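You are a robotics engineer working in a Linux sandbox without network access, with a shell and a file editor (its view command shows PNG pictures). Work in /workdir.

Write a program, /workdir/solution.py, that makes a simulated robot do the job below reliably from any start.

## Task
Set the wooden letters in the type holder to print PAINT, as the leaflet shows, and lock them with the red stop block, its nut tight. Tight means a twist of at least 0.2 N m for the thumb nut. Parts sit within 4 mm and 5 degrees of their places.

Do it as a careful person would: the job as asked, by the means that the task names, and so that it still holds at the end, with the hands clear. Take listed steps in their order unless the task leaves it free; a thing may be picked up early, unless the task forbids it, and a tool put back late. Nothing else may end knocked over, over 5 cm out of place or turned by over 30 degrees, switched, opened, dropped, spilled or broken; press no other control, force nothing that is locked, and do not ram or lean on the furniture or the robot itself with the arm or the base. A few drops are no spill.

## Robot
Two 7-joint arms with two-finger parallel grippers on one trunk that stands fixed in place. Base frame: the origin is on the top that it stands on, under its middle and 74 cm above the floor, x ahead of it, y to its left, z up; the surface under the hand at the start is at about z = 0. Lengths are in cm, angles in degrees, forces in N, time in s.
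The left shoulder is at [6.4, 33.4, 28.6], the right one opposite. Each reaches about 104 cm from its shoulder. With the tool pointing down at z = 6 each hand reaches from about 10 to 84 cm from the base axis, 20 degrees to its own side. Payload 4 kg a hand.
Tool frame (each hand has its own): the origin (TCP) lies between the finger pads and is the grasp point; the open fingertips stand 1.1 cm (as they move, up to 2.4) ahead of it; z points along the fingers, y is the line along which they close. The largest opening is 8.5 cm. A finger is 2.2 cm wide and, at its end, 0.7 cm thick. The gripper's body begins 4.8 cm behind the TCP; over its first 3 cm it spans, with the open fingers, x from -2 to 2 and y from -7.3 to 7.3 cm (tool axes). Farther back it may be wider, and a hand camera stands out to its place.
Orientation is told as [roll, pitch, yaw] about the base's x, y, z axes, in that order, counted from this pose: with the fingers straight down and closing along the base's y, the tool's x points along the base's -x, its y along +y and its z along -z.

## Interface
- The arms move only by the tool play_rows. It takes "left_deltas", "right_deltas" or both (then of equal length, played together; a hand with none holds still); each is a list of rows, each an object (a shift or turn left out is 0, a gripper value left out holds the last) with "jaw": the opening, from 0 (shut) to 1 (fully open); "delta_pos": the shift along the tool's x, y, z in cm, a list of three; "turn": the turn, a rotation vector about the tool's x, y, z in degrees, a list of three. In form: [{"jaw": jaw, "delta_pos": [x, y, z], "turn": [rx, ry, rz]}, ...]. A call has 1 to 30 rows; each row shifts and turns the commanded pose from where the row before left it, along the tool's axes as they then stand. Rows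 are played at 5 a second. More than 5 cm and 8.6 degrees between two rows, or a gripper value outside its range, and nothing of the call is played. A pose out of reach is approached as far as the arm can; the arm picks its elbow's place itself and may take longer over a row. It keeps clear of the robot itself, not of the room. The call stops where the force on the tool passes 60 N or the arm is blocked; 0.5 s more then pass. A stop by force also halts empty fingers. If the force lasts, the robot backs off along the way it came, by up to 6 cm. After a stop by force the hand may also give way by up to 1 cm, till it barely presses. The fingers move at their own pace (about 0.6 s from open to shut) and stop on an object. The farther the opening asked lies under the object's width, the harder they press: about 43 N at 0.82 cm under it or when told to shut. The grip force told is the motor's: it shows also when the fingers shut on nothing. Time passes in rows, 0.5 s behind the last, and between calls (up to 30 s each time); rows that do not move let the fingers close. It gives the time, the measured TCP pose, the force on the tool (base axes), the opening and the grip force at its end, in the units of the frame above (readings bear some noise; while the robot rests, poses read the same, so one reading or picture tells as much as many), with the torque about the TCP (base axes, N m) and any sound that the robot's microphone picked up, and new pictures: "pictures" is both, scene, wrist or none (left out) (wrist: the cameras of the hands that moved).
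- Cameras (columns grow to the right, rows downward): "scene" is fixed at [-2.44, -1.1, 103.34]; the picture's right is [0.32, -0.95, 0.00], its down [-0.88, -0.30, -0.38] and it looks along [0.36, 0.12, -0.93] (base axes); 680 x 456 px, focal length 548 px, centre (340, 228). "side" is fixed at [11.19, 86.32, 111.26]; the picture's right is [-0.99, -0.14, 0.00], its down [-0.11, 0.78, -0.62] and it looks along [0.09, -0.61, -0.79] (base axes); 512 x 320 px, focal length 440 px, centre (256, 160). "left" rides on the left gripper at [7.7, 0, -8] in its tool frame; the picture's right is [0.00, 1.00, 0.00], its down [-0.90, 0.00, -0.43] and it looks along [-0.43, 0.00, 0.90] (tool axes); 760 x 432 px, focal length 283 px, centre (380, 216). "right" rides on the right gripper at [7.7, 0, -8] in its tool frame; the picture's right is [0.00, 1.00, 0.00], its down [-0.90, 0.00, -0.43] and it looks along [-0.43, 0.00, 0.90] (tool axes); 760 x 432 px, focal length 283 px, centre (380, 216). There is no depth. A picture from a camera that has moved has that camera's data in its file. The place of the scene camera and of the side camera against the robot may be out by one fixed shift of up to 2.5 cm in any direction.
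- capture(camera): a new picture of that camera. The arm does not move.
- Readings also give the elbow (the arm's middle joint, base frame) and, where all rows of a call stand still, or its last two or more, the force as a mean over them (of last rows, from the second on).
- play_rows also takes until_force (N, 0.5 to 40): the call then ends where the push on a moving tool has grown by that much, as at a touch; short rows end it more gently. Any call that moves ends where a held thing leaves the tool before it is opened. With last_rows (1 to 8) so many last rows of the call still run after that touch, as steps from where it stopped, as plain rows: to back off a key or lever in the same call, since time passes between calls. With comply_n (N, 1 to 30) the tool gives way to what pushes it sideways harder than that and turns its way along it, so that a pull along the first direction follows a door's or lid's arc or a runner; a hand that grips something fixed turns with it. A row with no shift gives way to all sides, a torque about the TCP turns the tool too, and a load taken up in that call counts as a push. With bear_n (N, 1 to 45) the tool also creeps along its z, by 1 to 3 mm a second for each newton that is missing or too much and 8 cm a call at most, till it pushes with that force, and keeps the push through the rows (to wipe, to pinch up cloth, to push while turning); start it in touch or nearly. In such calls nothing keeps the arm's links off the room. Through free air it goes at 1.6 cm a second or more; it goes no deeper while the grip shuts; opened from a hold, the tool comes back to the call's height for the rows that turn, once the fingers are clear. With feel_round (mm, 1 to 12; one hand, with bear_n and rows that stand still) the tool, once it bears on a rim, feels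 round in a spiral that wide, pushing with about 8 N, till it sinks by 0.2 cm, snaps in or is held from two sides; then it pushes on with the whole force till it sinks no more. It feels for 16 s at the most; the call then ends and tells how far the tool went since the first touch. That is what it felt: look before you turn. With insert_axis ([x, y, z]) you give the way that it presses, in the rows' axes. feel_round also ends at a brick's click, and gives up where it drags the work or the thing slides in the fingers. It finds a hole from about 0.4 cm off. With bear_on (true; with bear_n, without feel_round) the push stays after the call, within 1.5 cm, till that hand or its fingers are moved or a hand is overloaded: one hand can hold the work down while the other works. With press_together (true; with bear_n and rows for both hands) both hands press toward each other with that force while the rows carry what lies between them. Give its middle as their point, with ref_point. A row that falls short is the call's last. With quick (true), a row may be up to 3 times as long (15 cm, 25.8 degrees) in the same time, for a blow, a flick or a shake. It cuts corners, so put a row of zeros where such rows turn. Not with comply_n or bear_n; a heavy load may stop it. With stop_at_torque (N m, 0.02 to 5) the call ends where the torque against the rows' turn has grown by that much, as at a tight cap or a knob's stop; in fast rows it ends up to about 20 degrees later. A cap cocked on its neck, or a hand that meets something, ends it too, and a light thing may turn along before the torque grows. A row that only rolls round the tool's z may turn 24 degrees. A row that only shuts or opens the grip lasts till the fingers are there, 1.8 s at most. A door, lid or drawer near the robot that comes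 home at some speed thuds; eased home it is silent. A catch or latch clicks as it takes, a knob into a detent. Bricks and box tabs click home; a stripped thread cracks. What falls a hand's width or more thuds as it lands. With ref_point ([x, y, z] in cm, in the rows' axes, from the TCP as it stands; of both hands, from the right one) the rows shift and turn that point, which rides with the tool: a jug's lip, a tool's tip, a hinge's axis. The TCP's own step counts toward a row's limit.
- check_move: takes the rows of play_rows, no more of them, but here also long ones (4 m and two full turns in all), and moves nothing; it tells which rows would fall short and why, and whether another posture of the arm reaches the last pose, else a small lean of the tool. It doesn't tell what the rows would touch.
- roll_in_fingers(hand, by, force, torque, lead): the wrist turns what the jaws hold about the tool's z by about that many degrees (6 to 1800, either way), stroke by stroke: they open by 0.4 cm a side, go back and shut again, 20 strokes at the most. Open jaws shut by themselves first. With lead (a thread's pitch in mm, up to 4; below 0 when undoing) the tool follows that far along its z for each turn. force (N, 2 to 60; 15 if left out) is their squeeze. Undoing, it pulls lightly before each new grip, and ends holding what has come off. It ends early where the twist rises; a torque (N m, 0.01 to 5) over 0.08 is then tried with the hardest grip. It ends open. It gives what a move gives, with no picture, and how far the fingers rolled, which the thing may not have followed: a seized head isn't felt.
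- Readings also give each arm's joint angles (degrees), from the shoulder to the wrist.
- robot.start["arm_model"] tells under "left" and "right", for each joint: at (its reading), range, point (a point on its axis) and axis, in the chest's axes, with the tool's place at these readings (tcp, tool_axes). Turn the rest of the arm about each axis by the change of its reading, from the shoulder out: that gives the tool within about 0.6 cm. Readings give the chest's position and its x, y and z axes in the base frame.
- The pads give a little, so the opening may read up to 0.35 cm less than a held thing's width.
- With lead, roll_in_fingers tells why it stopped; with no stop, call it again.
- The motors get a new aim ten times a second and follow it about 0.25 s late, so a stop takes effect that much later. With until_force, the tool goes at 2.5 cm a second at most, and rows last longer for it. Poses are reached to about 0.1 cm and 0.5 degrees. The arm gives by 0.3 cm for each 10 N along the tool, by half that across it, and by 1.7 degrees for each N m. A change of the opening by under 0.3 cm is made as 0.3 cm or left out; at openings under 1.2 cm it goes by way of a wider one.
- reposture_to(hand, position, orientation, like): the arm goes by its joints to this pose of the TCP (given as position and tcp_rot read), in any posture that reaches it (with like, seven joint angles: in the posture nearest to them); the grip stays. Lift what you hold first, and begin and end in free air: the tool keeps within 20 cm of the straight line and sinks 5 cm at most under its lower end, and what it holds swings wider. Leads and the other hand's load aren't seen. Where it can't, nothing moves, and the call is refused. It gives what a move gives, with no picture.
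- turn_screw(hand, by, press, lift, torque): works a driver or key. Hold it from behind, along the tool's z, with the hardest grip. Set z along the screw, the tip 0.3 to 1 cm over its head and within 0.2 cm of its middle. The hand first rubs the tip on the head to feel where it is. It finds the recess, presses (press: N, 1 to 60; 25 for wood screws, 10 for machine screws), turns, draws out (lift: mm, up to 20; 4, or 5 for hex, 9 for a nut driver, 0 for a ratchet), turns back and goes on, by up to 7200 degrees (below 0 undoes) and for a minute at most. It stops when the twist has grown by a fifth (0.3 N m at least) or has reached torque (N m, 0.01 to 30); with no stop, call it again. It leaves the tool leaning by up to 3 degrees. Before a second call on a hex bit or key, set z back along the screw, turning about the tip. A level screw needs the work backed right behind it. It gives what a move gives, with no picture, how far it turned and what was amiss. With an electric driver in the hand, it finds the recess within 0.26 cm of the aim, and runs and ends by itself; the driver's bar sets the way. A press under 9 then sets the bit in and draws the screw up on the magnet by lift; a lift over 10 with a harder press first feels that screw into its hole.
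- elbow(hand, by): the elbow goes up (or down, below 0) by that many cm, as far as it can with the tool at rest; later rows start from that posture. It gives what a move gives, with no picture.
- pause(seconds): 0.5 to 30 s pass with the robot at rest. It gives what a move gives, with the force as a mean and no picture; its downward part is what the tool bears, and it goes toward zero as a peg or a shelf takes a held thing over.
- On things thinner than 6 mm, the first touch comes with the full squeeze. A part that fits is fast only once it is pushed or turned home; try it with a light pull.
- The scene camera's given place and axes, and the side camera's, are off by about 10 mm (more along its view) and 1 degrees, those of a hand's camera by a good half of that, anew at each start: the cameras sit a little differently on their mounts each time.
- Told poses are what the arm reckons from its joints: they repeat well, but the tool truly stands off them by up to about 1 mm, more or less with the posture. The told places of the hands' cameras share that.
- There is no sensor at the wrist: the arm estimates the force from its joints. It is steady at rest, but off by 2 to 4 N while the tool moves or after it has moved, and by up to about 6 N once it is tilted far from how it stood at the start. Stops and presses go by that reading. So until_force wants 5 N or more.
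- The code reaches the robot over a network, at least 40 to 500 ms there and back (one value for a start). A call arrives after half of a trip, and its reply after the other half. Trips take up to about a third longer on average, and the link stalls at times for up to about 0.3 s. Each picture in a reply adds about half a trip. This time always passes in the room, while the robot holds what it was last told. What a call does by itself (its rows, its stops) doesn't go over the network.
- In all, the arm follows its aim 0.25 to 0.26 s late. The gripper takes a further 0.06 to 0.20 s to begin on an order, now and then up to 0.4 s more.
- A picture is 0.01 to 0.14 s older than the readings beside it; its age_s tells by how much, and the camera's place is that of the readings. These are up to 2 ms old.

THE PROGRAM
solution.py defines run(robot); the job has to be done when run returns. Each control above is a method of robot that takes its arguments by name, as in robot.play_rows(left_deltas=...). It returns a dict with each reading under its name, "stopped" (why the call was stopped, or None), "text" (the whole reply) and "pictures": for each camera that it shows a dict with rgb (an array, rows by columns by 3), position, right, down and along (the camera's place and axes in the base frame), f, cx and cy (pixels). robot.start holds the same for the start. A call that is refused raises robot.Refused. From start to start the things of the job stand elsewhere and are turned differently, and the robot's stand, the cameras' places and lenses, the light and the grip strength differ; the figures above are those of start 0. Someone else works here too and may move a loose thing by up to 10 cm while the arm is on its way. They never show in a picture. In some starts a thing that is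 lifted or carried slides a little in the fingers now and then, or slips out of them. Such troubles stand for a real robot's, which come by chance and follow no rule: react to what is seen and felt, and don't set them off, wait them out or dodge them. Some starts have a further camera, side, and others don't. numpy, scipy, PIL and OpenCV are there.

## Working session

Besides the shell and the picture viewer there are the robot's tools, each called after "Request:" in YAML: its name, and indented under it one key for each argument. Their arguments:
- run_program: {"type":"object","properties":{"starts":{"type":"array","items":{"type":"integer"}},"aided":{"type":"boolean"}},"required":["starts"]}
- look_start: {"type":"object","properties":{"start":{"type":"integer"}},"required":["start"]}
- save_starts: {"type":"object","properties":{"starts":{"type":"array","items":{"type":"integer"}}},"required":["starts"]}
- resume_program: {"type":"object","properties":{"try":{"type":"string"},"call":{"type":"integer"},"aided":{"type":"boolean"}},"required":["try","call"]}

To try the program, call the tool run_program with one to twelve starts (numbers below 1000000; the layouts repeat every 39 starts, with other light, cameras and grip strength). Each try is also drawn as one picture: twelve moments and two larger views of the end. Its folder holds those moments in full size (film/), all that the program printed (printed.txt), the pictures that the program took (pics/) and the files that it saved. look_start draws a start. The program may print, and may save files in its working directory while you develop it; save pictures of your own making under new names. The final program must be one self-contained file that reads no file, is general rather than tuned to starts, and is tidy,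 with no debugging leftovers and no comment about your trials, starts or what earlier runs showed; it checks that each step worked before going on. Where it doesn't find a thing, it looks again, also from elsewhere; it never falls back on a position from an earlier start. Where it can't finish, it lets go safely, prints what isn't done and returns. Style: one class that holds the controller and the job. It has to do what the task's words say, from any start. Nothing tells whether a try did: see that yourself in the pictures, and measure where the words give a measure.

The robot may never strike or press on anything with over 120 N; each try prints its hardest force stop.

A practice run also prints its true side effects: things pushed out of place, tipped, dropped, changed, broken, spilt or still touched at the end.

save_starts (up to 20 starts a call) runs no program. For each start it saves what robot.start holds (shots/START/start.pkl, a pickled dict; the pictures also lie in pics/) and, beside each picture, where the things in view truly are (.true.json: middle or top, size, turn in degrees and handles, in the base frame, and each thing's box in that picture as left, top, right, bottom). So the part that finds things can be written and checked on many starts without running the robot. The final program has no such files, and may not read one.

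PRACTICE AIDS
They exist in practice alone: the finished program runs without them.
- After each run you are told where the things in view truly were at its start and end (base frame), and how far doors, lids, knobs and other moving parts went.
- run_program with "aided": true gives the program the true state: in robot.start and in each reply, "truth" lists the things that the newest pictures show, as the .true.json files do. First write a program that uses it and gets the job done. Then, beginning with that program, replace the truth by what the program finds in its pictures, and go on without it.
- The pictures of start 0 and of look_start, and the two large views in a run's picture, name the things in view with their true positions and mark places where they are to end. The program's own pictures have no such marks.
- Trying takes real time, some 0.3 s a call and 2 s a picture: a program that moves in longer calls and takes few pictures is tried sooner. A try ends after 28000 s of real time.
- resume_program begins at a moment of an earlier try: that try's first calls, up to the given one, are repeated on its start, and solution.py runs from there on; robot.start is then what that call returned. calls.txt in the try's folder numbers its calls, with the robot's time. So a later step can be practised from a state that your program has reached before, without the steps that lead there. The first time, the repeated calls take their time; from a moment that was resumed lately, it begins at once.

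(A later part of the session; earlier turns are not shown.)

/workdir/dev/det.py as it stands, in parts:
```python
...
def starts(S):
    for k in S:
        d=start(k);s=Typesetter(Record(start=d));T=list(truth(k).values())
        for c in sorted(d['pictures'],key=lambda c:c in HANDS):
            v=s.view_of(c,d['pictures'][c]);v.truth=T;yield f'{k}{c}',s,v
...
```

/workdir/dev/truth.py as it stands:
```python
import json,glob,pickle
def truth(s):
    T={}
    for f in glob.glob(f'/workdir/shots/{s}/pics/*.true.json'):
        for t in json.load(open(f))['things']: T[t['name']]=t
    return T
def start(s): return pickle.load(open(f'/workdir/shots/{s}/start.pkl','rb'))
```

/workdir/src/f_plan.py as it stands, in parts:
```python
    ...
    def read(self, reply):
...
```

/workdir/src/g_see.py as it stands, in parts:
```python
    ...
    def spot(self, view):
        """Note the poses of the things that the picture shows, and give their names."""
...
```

```bash
cd /workdir; cat src/h_job.py
```

```text
    # ---------------------------------------------------------------- looking for things

    def lose(self, name):
        if name in self.things:
            self.last_seen[name] = self.things.pop(name)[:3, 3]

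    def look_at(self, point, distance):
        """Look down on the point with a hand's camera; tells whether that could be done."""
        eyes = np.array([frame((*point[:2], 0), (0, 0, yaw)) @ frame(turn=(180 + lean, 0, 0))
                         @ frame((0, 0, -distance))
                         for lean in (0, -25, 25) for yaw in range(0, 360, 45)])
        options = []
        for hand in [self.hand] if self.held else HANDS:
            costs, postures = self.rate(hand, eyes @ inv(self.mount[hand]), OPEN)
            costs[8:] += 60
            options.append((costs.min(), hand, postures[costs.argmin()]))
        cost, hand, posture = min(options)
        if np.isinf(cost):
            return False
        self.travel(hand, posture)
        self.spot(self.picture(hand))
        return True

    def find(self, name):
        """See to it that the thing's pose is known, looking in ever wider circles."""
        if name in self.things:
            return
        near = self.last_seen.get(name, self.things.get("holder", self.tool[self.hand])[:3, 3])
        points = sorted(itertools.product(range(12, 90, 20), range(-66, 90, 22)),
                        key=lambda point: norm(point - near[:2]))
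        if "leaflet" not in self.things:
            points = [point for point in points if norm(point) < 45]
        stations = [(point, 44) for point in points[:16]]
        if name in self.last_seen:
            stations.insert(0, (near, 30))
        for point, distance in stations:
            if self.look_at(point, distance) and name not in self.things:
                self.spot(self.picture("scene"))
            if name in self.things:
                return
        raise RuntimeError(f"the {name} is nowhere to be seen")

    # ---------------------------------------------------------------- choosing a grip

    def grip(self, name, facing, pitch, height, shift):
        """The tool's pose in a part's frame, and the part's width between the jaws.

        facing turns the part's axes so that z is up and the jaws close along y. The hand leans
        about y by pitch, is off the middle by shift, and its fingertips are height above the foot.
        """
        shape = self.shapes[name]
        _, width, tall = np.abs(shape.size @ facing[:3, :3])
        width = min(width, shape.size.max())
        lean = np.radians(pitch)
        pivot = height - tall / 2 + HALF_FINGER * (abs(np.sin(lean)) + np.cos(lean))
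        return (frame(shape.middle) @ facing @ frame((shift, 0, pivot), (180, 0, 0))
                @ frame(turn=(0, pitch, 0)) @ frame((0, 0, HALF_FINGER - self.tip(width)))), width

    def setting_grips(self, name):
        """The grips with which the part goes into the holder, their width and their drawbacks."""
        yaws = range(0, 360, 30 if name == "nut" else 180)
        aside = frame((max(0, HALF_FINGER + 0.2 - self.shapes[name].size[0] / 2), 0, 0))
        grips, drawbacks = [], []
        for yaw, pitch in itertools.product(yaws, (0, -12, 12)):
            grip, width = self.grip(name, frame(turn=(0, 0, yaw)), pitch,
                                    0.55 if name == "nut" else 1.08, 0)
            grips.append(aside @ grip)
            drawbacks.append(20 * abs(pitch))
        return np.array(grips), width, np.array(drawbacks, float)

    def rate_picking(self, hand, tools, width):
        return self.rate(hand, tools, width + JAW_PLAY, tools @ frame((0, 0, -STANDOFF)), OPEN)

    def rate_placing(self, hand, tools, width):
        return self.rate(hand, tools, width + JAW_PLAY, frame((0, 0, CARRY)) @ tools)

    def direct_plans(self, name):
        """Ways to pick the part up where it lies and set it in the holder with the same grip."""
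        if tilt_of(self.things[name]) > 50:
            return
        grips, width, drawbacks = self.setting_grips(name)
        goal = self.things["holder"] @ self.places[name] @ frame(ENTRY.get(name, ENTRY["letter"]))
        for hand in HANDS:
            placing = self.rate_placing(hand, goal @ grips, width)[0]
            for yaw in range(0, 360, SYMMETRY.get(name, 360)):
                pose = self.things[name] @ frame(turn=(0, 0, yaw))
                picking, postures = self.rate_picking(hand, pose @ grips, width)
                costs = picking + placing / 2 + drawbacks
                best = costs.argmin()
                if np.isfinite(costs[best]):
                    yield Record(cost=costs[best], hand=hand, posture=postures[best], pose=pose,
                                 grip=grips[best], width=width, stage=None)

    def free_spots(self, name):
        """Bare spots of the table top, away from other things and handy for the holder."""
        spots = np.array([(*spot, 0.0) for spot in self.bare]).reshape(-1, 3)
        gaps = [norm(spots - self.arms[hand].points[0] * (1, 1, 0), axis=1) - 21 for hand in HANDS]
        gaps.append(norm(spots, axis=1) - 10)
        for other, pose in self.things.items():
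            if other != name:
                (low, high), local = self.shapes[other].boxes[0], apply(inv(pose), spots)
                gaps.append(norm(np.maximum(0, np.maximum(low - local, local - high)), axis=1))
        drawback = (norm(spots - self.things["holder"][:3, 3], axis=1)
                    + 0.5 * norm(spots - self.things[name][:3, 3], axis=1)
                    + 15 * np.maximum(0, 8 - np.min(gaps, axis=0)))
        return spots[np.argsort(drawback)[:12:3]]

    def staging_plans(self, name):
        """Ways to take an awkward part and put it down on a free spot, nearer to upright."""
        pose = self.things[name]
        facings = [frame(turn=turn) for turn in Rotation.create_group("O").as_rotvec(degrees=True)]
        facings.sort(key=lambda facing: tilt_of(pose @ facing))
        askew = tilt_of(facings[0])
        manners = list(itertools.product((0, -22, 22, 40, 55), (0, -0.8, 0.8)))
        for spot in self.free_spots(name):
            plans = []
            for hand, facing in itertools.product(HANDS, facings[:4]):
                grips, (width, *_) = zip(*(self.grip(name, facing, pitch, 0.35, shift)
                                           for pitch, shift in manners))
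                picking, postures = self.rate_picking(hand, pose @ np.array(grips), width)
                picking += np.abs(manners) @ (2, 50)
                moves = []
                for roll, yaw in itertools.product((0, -77, 77), range(0, 360, 45)):
                    if tilt_of(frame(turn=(0, roll, 0)) @ inv(facing)) < max(askew - 45, 1):
                        stage = frame(spot, (0, 0, yaw)) @ frame(turn=(0, roll, 0)) @ inv(facing)
                        stage[2, 3] = -apply(stage, self.shapes[name].corners)[:, 2].min()
                        moves += [(i, stage) for i in np.flatnonzero(np.isfinite(picking))]
                if moves:
                    placing = self.rate_placing(hand, np.array([stage @ grips[i]
                                                                for i, stage in moves]), width)[0]
                    plans += [Record(cost=picking[i] + cost / 2, hand=hand, posture=postures[i],
                                     pose=pose, grip=grips[i], width=width, stage=stage)
                              for (i, stage), cost in zip(moves, placing) if np.isfinite(cost)]
            if plans:
                return plans
        raise RuntimeError(f"there is no way to grip the {name}")

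    # ---------------------------------------------------------------- handling the parts

    def approach(self, name):
        """Bring a hand over the part and look closely, till plan and picture agree."""
        view = None
        for _ in range(5):
            self.find("holder")
            self.find(name)
            plans = list(self.direct_plans(name)) or self.staging_plans(name)
            plan = min(plans, key=lambda plan: plan.cost)
            miss = inv(self.tool[plan.hand]) @ plan.pose @ plan.grip @ frame((0, 0, -STANDOFF))
            if view and view.camera == plan.hand and norm(miss[:3, 3]) < 3 and (
                    np.abs(plan.posture - self.joints[plan.hand]).max() < 20):
                return plan, view
            self.attempted = (plan.hand, plan.pose @ plan.grip)
            self.travel(plan.hand, plan.posture)
            if self.opening[self.hand] < OPEN - 0.2:
                self.set_jaws(OPEN)
            view = self.picture(self.hand)
            if name not in self.spot(view):
                self.lose(name)
                view = None
        raise RuntimeError(f"the {name} could not be approached")

    def pick(self, name, plan, view):
        """Take the part, after a last look from just above it, and lift it."""
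        self.set_jaws(plan.width + JAW_PLAY)
        self.glide(plan.pose @ plan.grip @ frame((0, 0, -3.2)))
        views = [view, self.picture(self.hand)]
        pose = self.fit(name, plan.pose, views, (1, 1, 1, 5, 5, 5), others=self.things)[0]
        if tilt_of(pose) < 3.5:
            level = nudged(pose, turn=np.degrees(np.cross(pose[:3, 2], (0, 0, 1))))
            pose = self.fit(name, level, views, (1, 1, 1, 0, 0, 5), 3, self.things)[0]
        if name == "nut":
            pose = pose @ frame(turn=turn_of(inv(pose) @ plan.pose) * (0, 0, 1))
        if not self.confirm(name, pose, views[1]):
            self.set_jaws(OPEN)
            raise RuntimeError(f"the {name} is no longer where it was")
        self.things[name] = pose
        self.glide(pose @ plan.grip @ frame((0, 0, -2.2)))
        self.glide(pose @ plan.grip, step=0.25, until_force=8)
        if norm((inv(self.tool[self.hand]) @ pose @ plan.grip)[:3, 3]) > 0.45:
            raise RuntimeError(f"the fingers met something above the {name}")
        self.set_jaws(plan.width - 0.8)
        self.held[name] = inv(self.tool[self.hand]) @ pose
        self.lose(name)
        self.check_hold(plan.width)
        self.rise(CARRY + 1)
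        self.check_hold(plan.width)

    def check_hold(self, width):
        if not -0.4 < self.opening[self.hand] - width < 0.25:
            raise RuntimeError(f"the {next(iter(self.held))} isn't properly in the fingers")

    def carry(self, name, goal):
        """Bring the held part to just above the goal."""
        width = self.opening[self.hand]
        costs, postures = self.rate_placing(self.hand, (goal @ inv(self.held[name]))[None], width)
        if np.isinf(costs[0]):
            tool = nudged(goal @ inv(self.held[name]), (0, 0, 1))
            costs, postures = self.rate_placing(self.hand, tool[None], width)
        if np.isinf(costs[0]):
            raise RuntimeError(f"the {name} can't be put in place as it is held")
        self.travel(self.hand, postures[0])
        self.check_hold(width)

    def release(self):
        """Open the fingers a little and draw them back."""
        self.things.update({name: self.tool[self.hand] @ pose for name, pose in self.held.items()})
        self.held.clear()
        self.set_jaws(self.opening[self.hand] + JAW_PLAY)
        self.withdraw()

    def withdraw(self):
        self.glide(self.tool[self.hand] @ frame((0, 0, -7)))

    def put_down(self, name):
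        """Lower the held part until it stands, and let go."""
        tool = self.tool[self.hand]
        height = apply(tool @ self.held[name], self.shapes[name].corners)[:, 2].min()
        self.glide(nudged(tool, (0, 0, -height - 0.1)), step=0.25, until_force=7)
        self.release()

    def aim(self, name):
        """Measure the held part and the holder in one picture; gives the tool's pose for entry."""
        view = self.picture(self.hand)
        in_hand = Record(**{**vars(view), "carrier": np.eye(4)})
        self.held[name] = self.measure_held(name, in_hand)
        if not self.track_holder(view):
            return None
        return (self.things["holder"] @ self.places[name] @ frame(ENTRY.get(name, ENTRY["letter"]))
                @ inv(self.held[name]))

    def lower(self, name):
        """Take the held part to the holder and down to its rim; gives the tool's pose for entry."""
        width = self.opening[self.hand]
        for _ in range(4):
            self.find("holder")
            self.carry(name, self.things["holder"] @ self.places[name]
                       @ frame(ENTRY.get(name, ENTRY["letter"])))
            goal = self.aim(name)
            if goal is not None:
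                self.glide(nudged(goal, (0, 0, {"stop": 3.0, "nut": 0.7}.get(name, 1.5))), step=0.7)
                self.check_hold(width)
                goal = self.aim(name)
            if goal is not None:
                return goal
            self.rise(CARRY)
            self.lose("holder")
        raise RuntimeError("the holder could not be measured")

    def height_over(self, pose):
        return self.tool[self.hand][2, 3] - pose[2, 3]

    def insert(self, name):
        """Set the held block in the channel and slide it up against what is there."""
        goal = self.lower(name)
        for radius in (0.08, 0.14, 0.2, 0):
            self.glide(nudged(goal, (0, 0, self.height_over(goal) - 0.15)), step=0.2)
            self.glide(nudged(goal, (0, 0, -0.05)), step=0.15, until_force=6)
            height = self.height_over(goal)
            if height < 0.35 or not radius:
                break
            ring = [nudged(goal, (*offset, height - 0.15)) for offset in circle(radius, 8)]
            self.glide(*ring, ring[0], nudged(goal, (0, 0, height + 0.05)))
        if height >= 0.35:
            raise RuntimeError(f"the {name} doesn't go into the channel")
        gap = ENTRY.get(name, ENTRY["letter"])[0]
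        along = self.things["holder"][:3, 0]
        self.glide(nudged(goal, (0, 0, height + 0.05) - (gap + 0.2) * along),
                   step=0.08, until_force=7)
        self.release()

    def screw_on(self):
        """Set the held nut on the stud and turn it till it is tight."""
        goal = self.lower("nut")
        self.glide(nudged(goal, (0, 0, 0.4)), step=0.2)
        self.glide(nudged(goal, (0, 0, -0.3)), step=0.1, until_force=6)
        self.things["nut"] = self.tool[self.hand] @ self.held.pop("nut")
        self.tighten()

    def tighten(self):
        for _ in range(5):
            reply = self.read(self.robot.roll_in_fingers(hand=self.hand, by=1800, force=15,
                                                         torque=TIGHT, lead=1.0))
            if reply["stopped"]:
                break
        self.withdraw()
        if "torque asked" not in (reply["stopped"] or ""):
            raise RuntimeError("the nut didn't come tight")

    def inspect(self, name):
        """Look whether the part sits in its place, and note it if so."""
        view = self.picture(self.hand)
        if not self.track_holder(view):
            raise RuntimeError("the holder has moved")
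        pose = self.fit(name, self.things[name], [view], (0.5, 0.5, 0.03, 0.3, 0.3, 1), others=self.things)[0]
        place = self.things["holder"] @ self.places[name]
        miss = inv(place) @ pose
        print("  inspect", name, miss[:3, 3].round(2), turn_of(miss).round(1))  #DEV
        self.things[name] = pose
        if norm(miss[:3, 3]) > 0.3 or tilt_of(miss) > 4:
            raise RuntimeError(f"the {name} doesn't sit in its place")
        self.seated[name] = self.places[name]

    def recover(self):
        """After a setback, put down what is still in the hand and get clear."""
        for name in list(self.held):
            self.last_seen[name] = self.tool[self.hand][:3, 3]
            self.put_down(name)
        if self.tool[self.hand][2, 3] < 9:
            self.withdraw()

    # ---------------------------------------------------------------- the job

    def survey(self):
        """Raise the hands, find the leaflet and the holder, and clear the space over them."""
        pictures = self.robot.start["pictures"]
        views = [self.view_of(camera, pictures[camera]) for camera in pictures]
        for view in sorted(views, key=lambda view: view.camera in HANDS):
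            self.spot(view)
        for self.hand in HANDS:
            self.rise(max(0, 36 - self.tool[self.hand][2, 3]))
        self.rest = dict(self.joints)
        self.find("leaflet")
        self.find("holder")
        for hand in reversed(HANDS):
            self.choose_rest(hand)
            self.spot(self.picture(hand))
        self.spot(self.picture("scene"))
        self.look_at(self.things["holder"][:3, 3], 44)

    def set_part(self, name):
        """Get one part to its place; tells whether that worked."""
        for _ in range(10):
            self.attempted = None
            try:
                plan, view = self.approach(name)
                self.pick(name, plan, view)
                if plan.stage is not None:
                    self.carry(name, plan.stage)
                    self.put_down(name)
                    continue
                if name == "nut":
                    self.screw_on()
                else:
                    self.insert(name)
                self.inspect(name)
                return True
            except (RuntimeError, self.robot.Refused) as trouble:
                print(f"Setback: {trouble}")
                self.tried += [self.attempted] if self.attempted else []
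                self.recover()
        return False

    def work(self):
        self.survey()
        done = list(itertools.takewhile(self.set_part, ORDER))
        self.travel(self.hand, self.rest[self.hand])
        left = ORDER[len(done):]
        print(f"Not in place: {', '.join(left)}." if left else "PAINT is set and locked.")


def run(robot):
    Typesetter(robot).work()
```

```bash
cd /workdir; cat dev/build.sh dev/tail.py dev/off.py dev/det.py dev/sub.py; ls runs shots | head -80
```

```text
#!/bin/bash
# usage: build.sh dev|true|final
cd /workdir
if [ $1 = final ]; then cat src/[a-z]_*.py | grep -v '#DEV' > solution.py
else cat src/[a-z]_*.py > solution.py; echo "TRUE_SPOT=$([ $1 = true ] && echo True || echo False)" >> solution.py; cat dev/tail.py $2 >> solution.py; fi
python -m py_compile solution.py && wc -l solution.py

# ======== DEV TAIL
import pickle, time, traceback, sys
np.set_printoptions(suppress=True, linewidth=200, precision=2)
TN={'type holder':'holder','stop block':'stop','thumb nut':'nut','poster type leaflet':'leaflet',**{f'letter {c.lower()} block':c for c in WIDTH}}
class Wrap:
    def __init__(s,r): s.r=r;s.start=r.start;s.Refused=r.Refused;s.truth=r.start.get('truth');s.n=0;s.t=0
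    def __getattr__(s,k):
        def f(**a):
            st=[x.name for x in traceback.extract_stack()[:-1] if x.name not in('<genexpr>','<module>','_run_code','_run_module_as_main','play','run','work','set_part')][-3:]
            s.n+=1
            try: o=getattr(s.r,k)(**a)
            except Exception as e: print(f'#{s.n}',st,k,'REFUSED',e);raise
            if k=='capture': s.truth=o.get('truth');print(f'#{s.n}','/'.join(st),a['camera']);return o
            h=a.get('hand') or ('left' if 'left_deltas' in a else 'right');s.t=o['t']
            extra=[l for l in o['text'].split('\n') if not l.startswith(('t:','left','right','chest','stops so'))]
            print(f'#{s.n}','/'.join(st),h[0],o['t'],o[h+'_position'],o[h+'_tcp_rot'],'F',o[h+'_wrist_force'],'w',o[h+'_gripper_width'],np.round(o[h+'_joint angles']).astype(int).tolist() if k!='play_rows' else '',' | '.join(extra)[:200].replace('the force on the tool changed by as much as was asked; the commanded pose now lies on the row\'s line, as far along as the tool got','touch'))
            return o
        return f
class Dev(Typesetter):
    def view_of(s,camera,picture):
        v=super().view_of(camera,picture);v.truth=s.robot.truth
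        pic={k:(x if k!='rgb' else cv2.imencode('.png',np.asarray(x))[1]) for k,x in picture.items()}
        pickle.dump(dict(camera=camera,pic=pic,truth=v.truth,**{k:getattr(s,k) for k in('tool','joints','opening','mount','told_mount','things','held','seated','hand','rest','arms','table_samples')}),open(f'v{s.robot.n:03d}_{camera}.pkl','wb'))
        return v
    def spot(s,view):
        if not TRUE_SPOT:
            t0=time.process_time();found=super().spot(view)
            T={TN[t['name']]:t for t in view.truth or [] if t['name'] in TN}
            print('  spot',round(time.process_time()-t0,1),'s',{n:(np.round(s.things[n][:3,3],1).tolist()+[round(tilt_of(s.things[n]))] if n not in T or n=='leaflet' else round(float(norm(apply(s.things[n],s.shapes[n].middle)[:2]-T[n]['centre'][:2])),1)) for n in found},'missed',[n for n in T if n not in found and n not in s.seated])
            return found
        found=[]
        for t in view.truth:
            n=TN.get(t['name'])
            if not n or n in s.held or n in s.seated: continue
            P=frame([*t['centre'][:2],0],(0,0,t['yaw']))
            if n=='leaflet': s.things[n]=P@frame((0,-9.65,.55),(60,0,0));continue
            c=[frame(t['centre'],(0,0,t['yaw']))@frame((0,0,-t['size'][2]/2))]
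            if t['tilt']>60: c=[frame(t['centre'],(0,0,t['yaw']+y))@frame(turn=(0,90,0))@frame((0,0,-1.15)) for y in (0,90,180,270)]
            elif t['tilt']>3: c=[frame(t['centre'],t['tilt']*np.array([np.cos(a),np.sin(a),0]))@frame(turn=(0,0,t['yaw']))@frame((0,0,-t['size'][2]/2)) for a in np.arange(8)*np.pi/4]
            if view.camera not in HANDS: s.things.setdefault(n,c[0]);continue
            P,q=max((s.fit(n,P,[view],(.3,.3,.1,2,2,3) if n!='holder' else (.3,.3,.05,.1,.1,2),others={k:x for k,x in s.things.items() if k!=n}) for P in c),key=lambda r:r[1])
            if q>.4: s.things[n]=P;found.append(n)
            else: s.things.setdefault(n,c[0])
        B=[t for t in s.robot.start['truth'] if 'board' in t['name']]
        s.bare={(x,y) for x in range(10,60,2) for y in range(-40,44,2) if all((np.abs(apply(inv(frame(t['centre'],(0,0,t['yaw']))),(x,y,0)))[:2]>np.array(t['size'][:2])/2+4.5).any() for t in B)}
        print('  spot',found)
        return found
def run(robot):
    import io,contextlib
    t0=time.process_time();d=Dev(Wrap(robot));b=io.StringIO()
    try:
        with contextlib.redirect_stdout(b): d.work()
    finally:
        L=b.getvalue();open('log.txt','w').write(L)
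        print(' | '.join(l.replace('Setback: the ','')[:60] for l in L.split('\n') if l and l[0] not in '# ')[-600:],'cpu',round(time.process_time()-t0))
# offline helpers: exec(open('dev/off.py').read())
import sys;sys.path.insert(0,'dev')
import pickle,glob,time,os
from truth import *
exec(''.join(open(f).read() for f in sorted(glob.glob('src/[a-z]_*.py'))))
np.set_printoptions(suppress=True,linewidth=200,precision=2)
cv2.setNumThreads(1)
TN={'type holder':'holder','stop block':'stop','thumb nut':'nut','poster type leaflet':'leaflet',**{f'letter {c.lower()} block':c for c in WIDTH}}
SH=Typesetter.build_shapes()
def load(f):
    D=pickle.load(open(f,'rb'));s=Typesetter.__new__(Typesetter);s.shapes=SH
    s.__dict__.update({k:v for k,v in D.items() if k not in('pic','truth','camera')})
    s.finger_views={h:[0]*9 for h in HANDS};s.last_seen={};s.bare=set();s.tried={h:[] for h in HANDS}
    p=dict(D['pic']);p['rgb']=cv2.imdecode(p['rgb'],1)
    if os.path.exists(os.path.dirname(f)+'/table.pk'): s.table_samples=pickle.load(open(os.path.dirname(f)+'/table.pk','rb'))
    v=s.view_of(D['camera'],p);v.truth=D['truth'];return s,v
def tposes(ts,maxtilt=1):
    R={}
    for t in ts:
        n=TN.get(t['name'])
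        if n=='leaflet': R[n]=frame([*t['centre'][:2],0],(0,0,t['yaw']))@frame((0,-9.65,.55),(60,0,0))
        elif n and t['tilt']<=maxtilt: R[n]=frame([*t['centre'][:2],t['foot_top_z'][0]],(0,0,t['yaw']))
    return R
def overlay(s,v,items,crop=None,z=3,others=None,size=None):
    im=cv2.resize(np.clip(v.rgb,0,255).astype(np.uint8)[...,::-1],None,fx=z,fy=z,interpolation=cv2.INTER_CUBIC);A=[]
    for n,P in items:
        pts,g,off,w=s.match_edges(n,P,v,2,s.things if others is None else others);at=s.pixels(v,pts);A.append(s.pixels(v,apply(inv(s.eye(v))@P,s.shapes[n].corners)))
        for a,o,ww in zip(at,off,w): cv2.circle(im,tuple(np.int32(((a+.5)*z-.5)*16).tolist()),24,(0,255,0) if abs(o)<.8 and ww>.2 else (0,0,255) if ww>.2 else (255,0,0),-1,cv2.LINE_AA,4)
    if crop:
        A=np.vstack(A);lo=np.clip(A.min(0)-crop,0,2*v.centre-10).astype(int)*z;hi=np.maximum(A.max(0)+crop,10).astype(int)*z;im=im[lo[1]:hi[1],lo[0]:hi[0]]
    if size: k=size/max(im.shape[:2]);im=cv2.resize(im,None,fx=k,fy=k,interpolation=cv2.INTER_AREA if k<1 else cv2.INTER_LINEAR)
    return np.ascontiguousarray(im)
def sheet(ims,cols,out='tmp/a.png',labels=None):
    H=max(i.shape[0] for i in ims);W=max(i.shape[1] for i in ims)
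    ims=[np.ascontiguousarray(np.pad(i,((0,H-i.shape[0]+2),(0,W-i.shape[1]+2),(0,0)))) for i in ims]
    for i,l in zip(ims,labels or []):
        for k,t in enumerate(l.split('\n')): cv2.putText(i,t,(2,12+13*k),0,.42,(0,0,0),3);cv2.putText(i,t,(2,12+13*k),0,.42,(0,255,255),1)
    while len(ims)%cols: ims.append(np.zeros_like(ims[0]))
    cv2.imwrite(out,np.vstack([np.hstack(ims[i:i+cols]) for i in range(0,len(ims),cols)]))
exec(open('dev/off.py').read())
def starts(S):
    for k in S:
        d=start(k);s=Typesetter(Record(start=d));T=list(truth(k).values())
        for c in sorted(d['pictures'],key=lambda c:c in HANDS):
            v=s.view_of(c,d['pictures'][c]);v.truth=T;yield f'{k}{c}',s,v
def runs(fs):
    for f in fs:
        s,v=load(f);d=os.path.dirname(f)
        if not s.table_samples:
            for g in sorted(glob.glob(d+'/v*'))[:9]: s2,v2=load(g);s2.table_samples=s.table_samples;s2.table_colour(v2)
            pickle.dump(s.table_samples,open(d+'/table.pk','wb'))
        yield f[5:-4].replace('_start','s'),s,v
def check(s,v,r):
    T={TN[t['name']]:t for t in v.truth if t['name'] in TN};t=T.get(r.name)
    if not t: return 'unk' if r.name=='leaflet' else 'FALSE'
    tol=(.8 if r.name!='leaflet' else 1.5) if v.camera in HANDS else 8
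    c=apply(r.pose,SH[r.name].middle) if r.name!='leaflet' else r.pose[:3,3]+9.65*np.cross((0,0,1),r.pose[:3,0])
    if norm(c[:2]-t['centre'][:2])>tol: return 'FALSE'
    if r.name!='leaflet' and abs(tilt_of(r.pose)-t['tilt'])>25: return 'LIE'
    y=np.degrees(np.arctan2(r.pose[1,0],r.pose[0,0]))-t['yaw'];m=SYMMETRY.get(r.name,360)
    if r.name!='nut' and t['tilt']<30 and abs((y+m/2)%m-m/2)>12: return 'YAW'
    return 'ok'
def job(a):
    out=[]
    for tag,s,v in (starts([a]) if isinstance(a,int) else runs([a])):
        t0=time.process_time();found=s.spot(v);dt=time.process_time()-t0;good=set()
        for r in v.log:
            acc=r.name in found and getattr(r,'taken',s.things[r.name] is r.pose);c=check(s,v,r)
            if acc and c=='ok': good.add(r.name)
            out.append(dict(tag=tag,hand=v.camera in HANDS,name=r.name,acc=acc,c=c,e=r.edges,col=r.colours,seen=r.seen,dt=dt,tilt=tilt_of(r.pose),im=overlay(s,v,[(r.name,r.pose)],10,others={},size=150) if acc!=(c in('ok','unk')) else None))
        for t in v.truth:
            n=TN.get(t['name'])
            if n and n not in good and n not in s.seated and n not in s.held:
                P=tposes([t],180)[n];at=s.pixels(v,apply(inv(s.eye(v))@P,SH[n].edges[:,:3]));vis=s.sample(v.clear,at).mean();e=s.eye(v)[:3,3]
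                if vis>.95 and norm(P[:2,3]-e[:2])<1.4*e[2]: out.append(dict(tag=tag,hand=v.camera in HANDS,name=n,acc=False,c='MISS',e=0,col=0,seen=vis,dt=dt,tilt=t['tilt'],im=overlay(s,v,[(n,P)],10,others={},size=150)))
    return out
if __name__=='__main__':
    import multiprocessing as mp,collections
    A=[]
    for a in sys.argv[1:]: A+=list(eval(a)) if a[0] in 'r[' and a[:4]!='runs' else sorted(glob.glob(a))
    with mp.Pool(2) as p: R=sum(p.map(job,A,1),[])
    pickle.dump(R,open('tmp/det.pkl','wb'))
    for h in (1,0): print('hand' if h else 'fixed',dict(collections.Counter((r['c'],int(r['acc'])) for r in R if r['hand']==h)))
    print('dt',np.mean([r['dt'] for r in R]))
    B=[r for r in R if r['im'] is not None and (r['acc'] or r['c']=='MISS')];B.sort(key=lambda r:(not r['hand'],not r['acc']));B=B[:60]
    for r in B:
        if r['c']=='MISS':
            m=[x for x in R if x['tag']==r['tag'] and x['name']==r['name'] and x['c']=='ok']
            if m: r.update(e=m[0]['e'],col=m[0]['col'],seen=m[0]['seen'])
    if B: sheet([r['im'] for r in B],10,labels=[f"{r['tag']}\n{r['name']} {r['c']} t{r['tilt']:.0f}\n\n\n\n\n\n\n\n\ne{r['e']:.2f} c{r['col']:.2f} s{r['seen']:.2f}" for r in B])
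def sub(f,a,b,n=1):
    f=f if '/' in f else 'src/'+f
    s=open(f).read();assert a in s,(f,a);assert n==0 or s.count(a)==n,(f,a,s.count(a));open(f,'w').write(s.replace(a,b))
runs:
003_start0
004_start32
005_start0
006_start0
007_start0
008_start0
009_start2
009_start21
009_start23
009_start3
009_start5
009_start8

shots:
0
1
10
11
12
13
14
15
16
17
18
19
2
20
21
22
23
24
25
26
27
28
29
3
30
31
32
33
34
35
36
37
38
4
5
6
7
8
9
```

View /workdir/tmp/a.png

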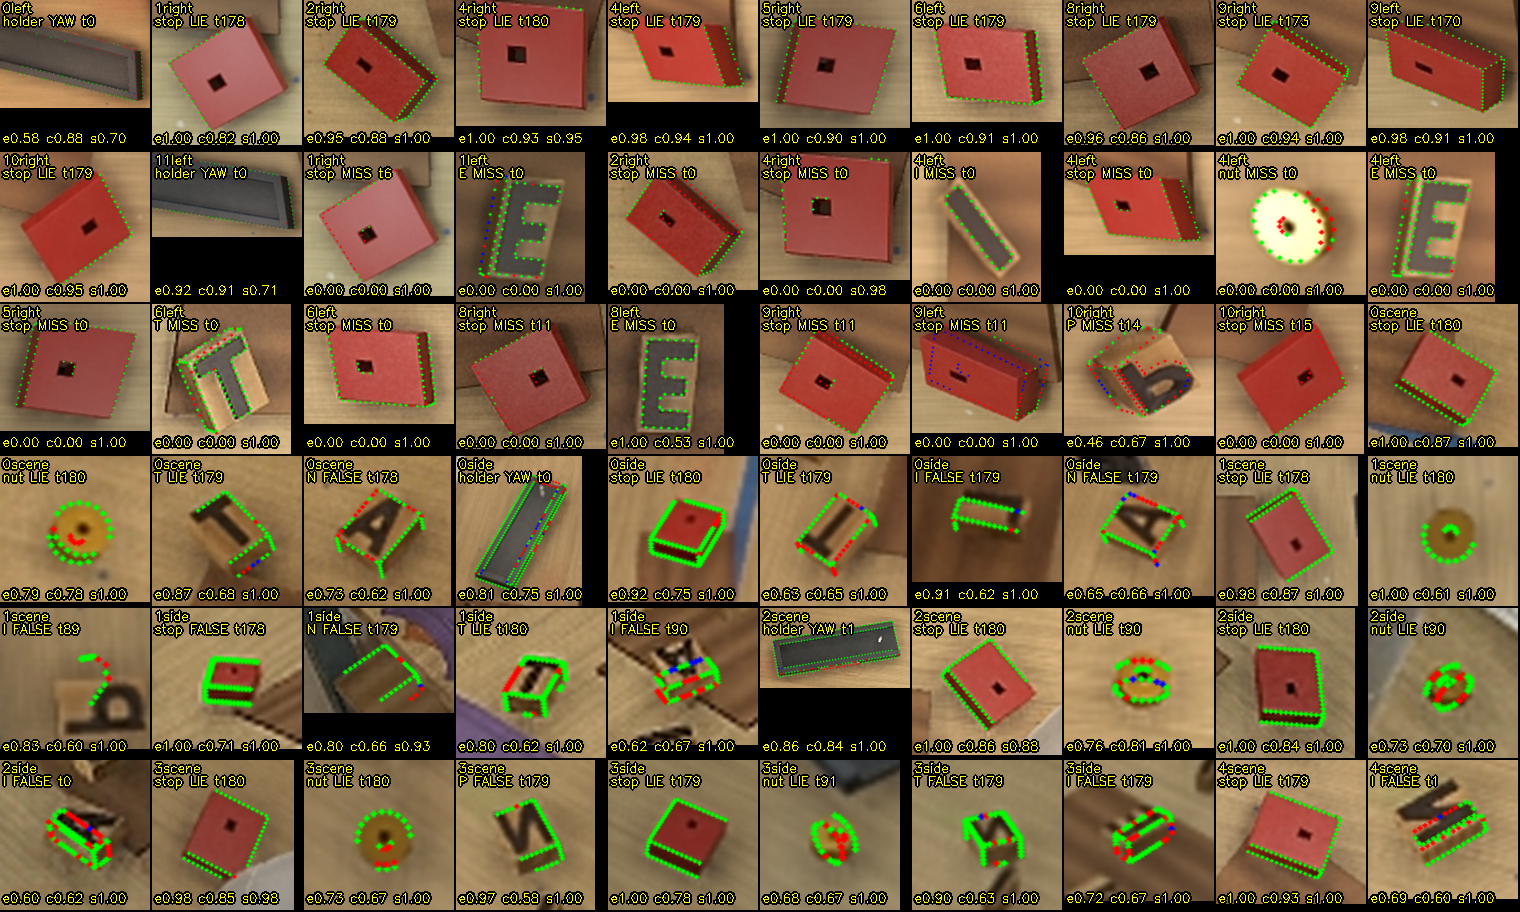

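```bash
cd /workdir; cat > tmp/prof.py <<'E'
import sys
sys.argv=['x']
__name__='x'
exec(open('dev/det.py').read())
import cProfile,pstats
for tag,s,v in starts([0]):
    p=cProfile.Profile();p.enable();t0=time.process_time();f=s.spot(v);p.disable();print(tag,time.process_time()-t0,f)
    if tag in('0scene','0right'): pstats.Stats(p).sort_stats('tottime').print_stats(10)
E
timeout 300 python tmp/prof.py 2>&1 | grep -v '^$' | cut -c1-150; cat dev/truth.py
```

```text
0scene 32.025167257999996 ['leaflet', 'holder', 'stop', 'nut', 'T', 'P', 'N']
         1618212 function calls (1618195 primitive calls) in 32.030 seconds
   Ordered by: internal time
   List reduced from 264 to 10 due to restriction <10>
   ncalls  tottime  percall  cumtime  percall filename:lineno(function)
    45777   25.668    0.001   25.668    0.001 {matchTemplate}
    22958    1.327    0.000    3.003    0.000 <string>:726(draw)
      679    1.279    0.002   31.096    0.046 <string>:757(guesses)
    22917    0.439    0.000    0.439    0.000 <string>:763(to_pixels)
   184445    0.401    0.000    0.401    0.000 {fillPoly}
    48421    0.328    0.000    0.338    0.000 <string>:114(apply)
    23204    0.290    0.000    0.290    0.000 {Rodrigues}
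    29258    0.210    0.000    0.210    0.000 {method 'reduce' of 'numpy.ufunc' objects}
    23204    0.181    0.000    0.673    0.000 <string>:102(frame)
0side 30.024201984999998 ['leaflet', 'holder', 'stop', 'T', 'I', 'N']
0right 19.14007656999999 ['leaflet', 'holder', 'stop', 'nut', 'A', 'E', 'I']
         1157780 function calls (1157763 primitive calls) in 19.146 seconds
   Ordered by: internal time
   List reduced from 264 to 10 due to restriction <10>
   ncalls  tottime  percall  cumtime  percall filename:lineno(function)
    30321   15.319    0.001   15.319    0.001 {matchTemplate}
    15270    0.735    0.000    1.702    0.000 <string>:726(draw)
      451    0.624    0.001   18.260    0.040 <string>:757(guesses)
    15225    0.253    0.000    0.253    0.000 <string>:763(to_pixels)
   121798    0.247    0.000    0.247    0.000 {fillPoly}
    33053    0.202    0.000    0.209    0.000 <string>:114(apply)
    22430    0.170    0.000    0.170    0.000 {method 'reduce' of 'numpy.ufunc' objects}
    15540    0.152    0.000    0.152    0.000 {Rodrigues}
    15540    0.099    0.000    0.356    0.000 <string>:102(frame)
0left 25.482601541999998 ['leaflet', 'holder', 'A', 'L', 'T', 'E', 'I']
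import json,glob,pickle
def truth(s):
    T={}
    for f in glob.glob(f'/workdir/shots/{s}/pics/*.true.json'):
        for t in json.load(open(f))['things']: T[t['name']]=t
    return T
def start(s): return pickle.load(open(f'/workdir/shots/{s}/start.pkl','rb'))
```

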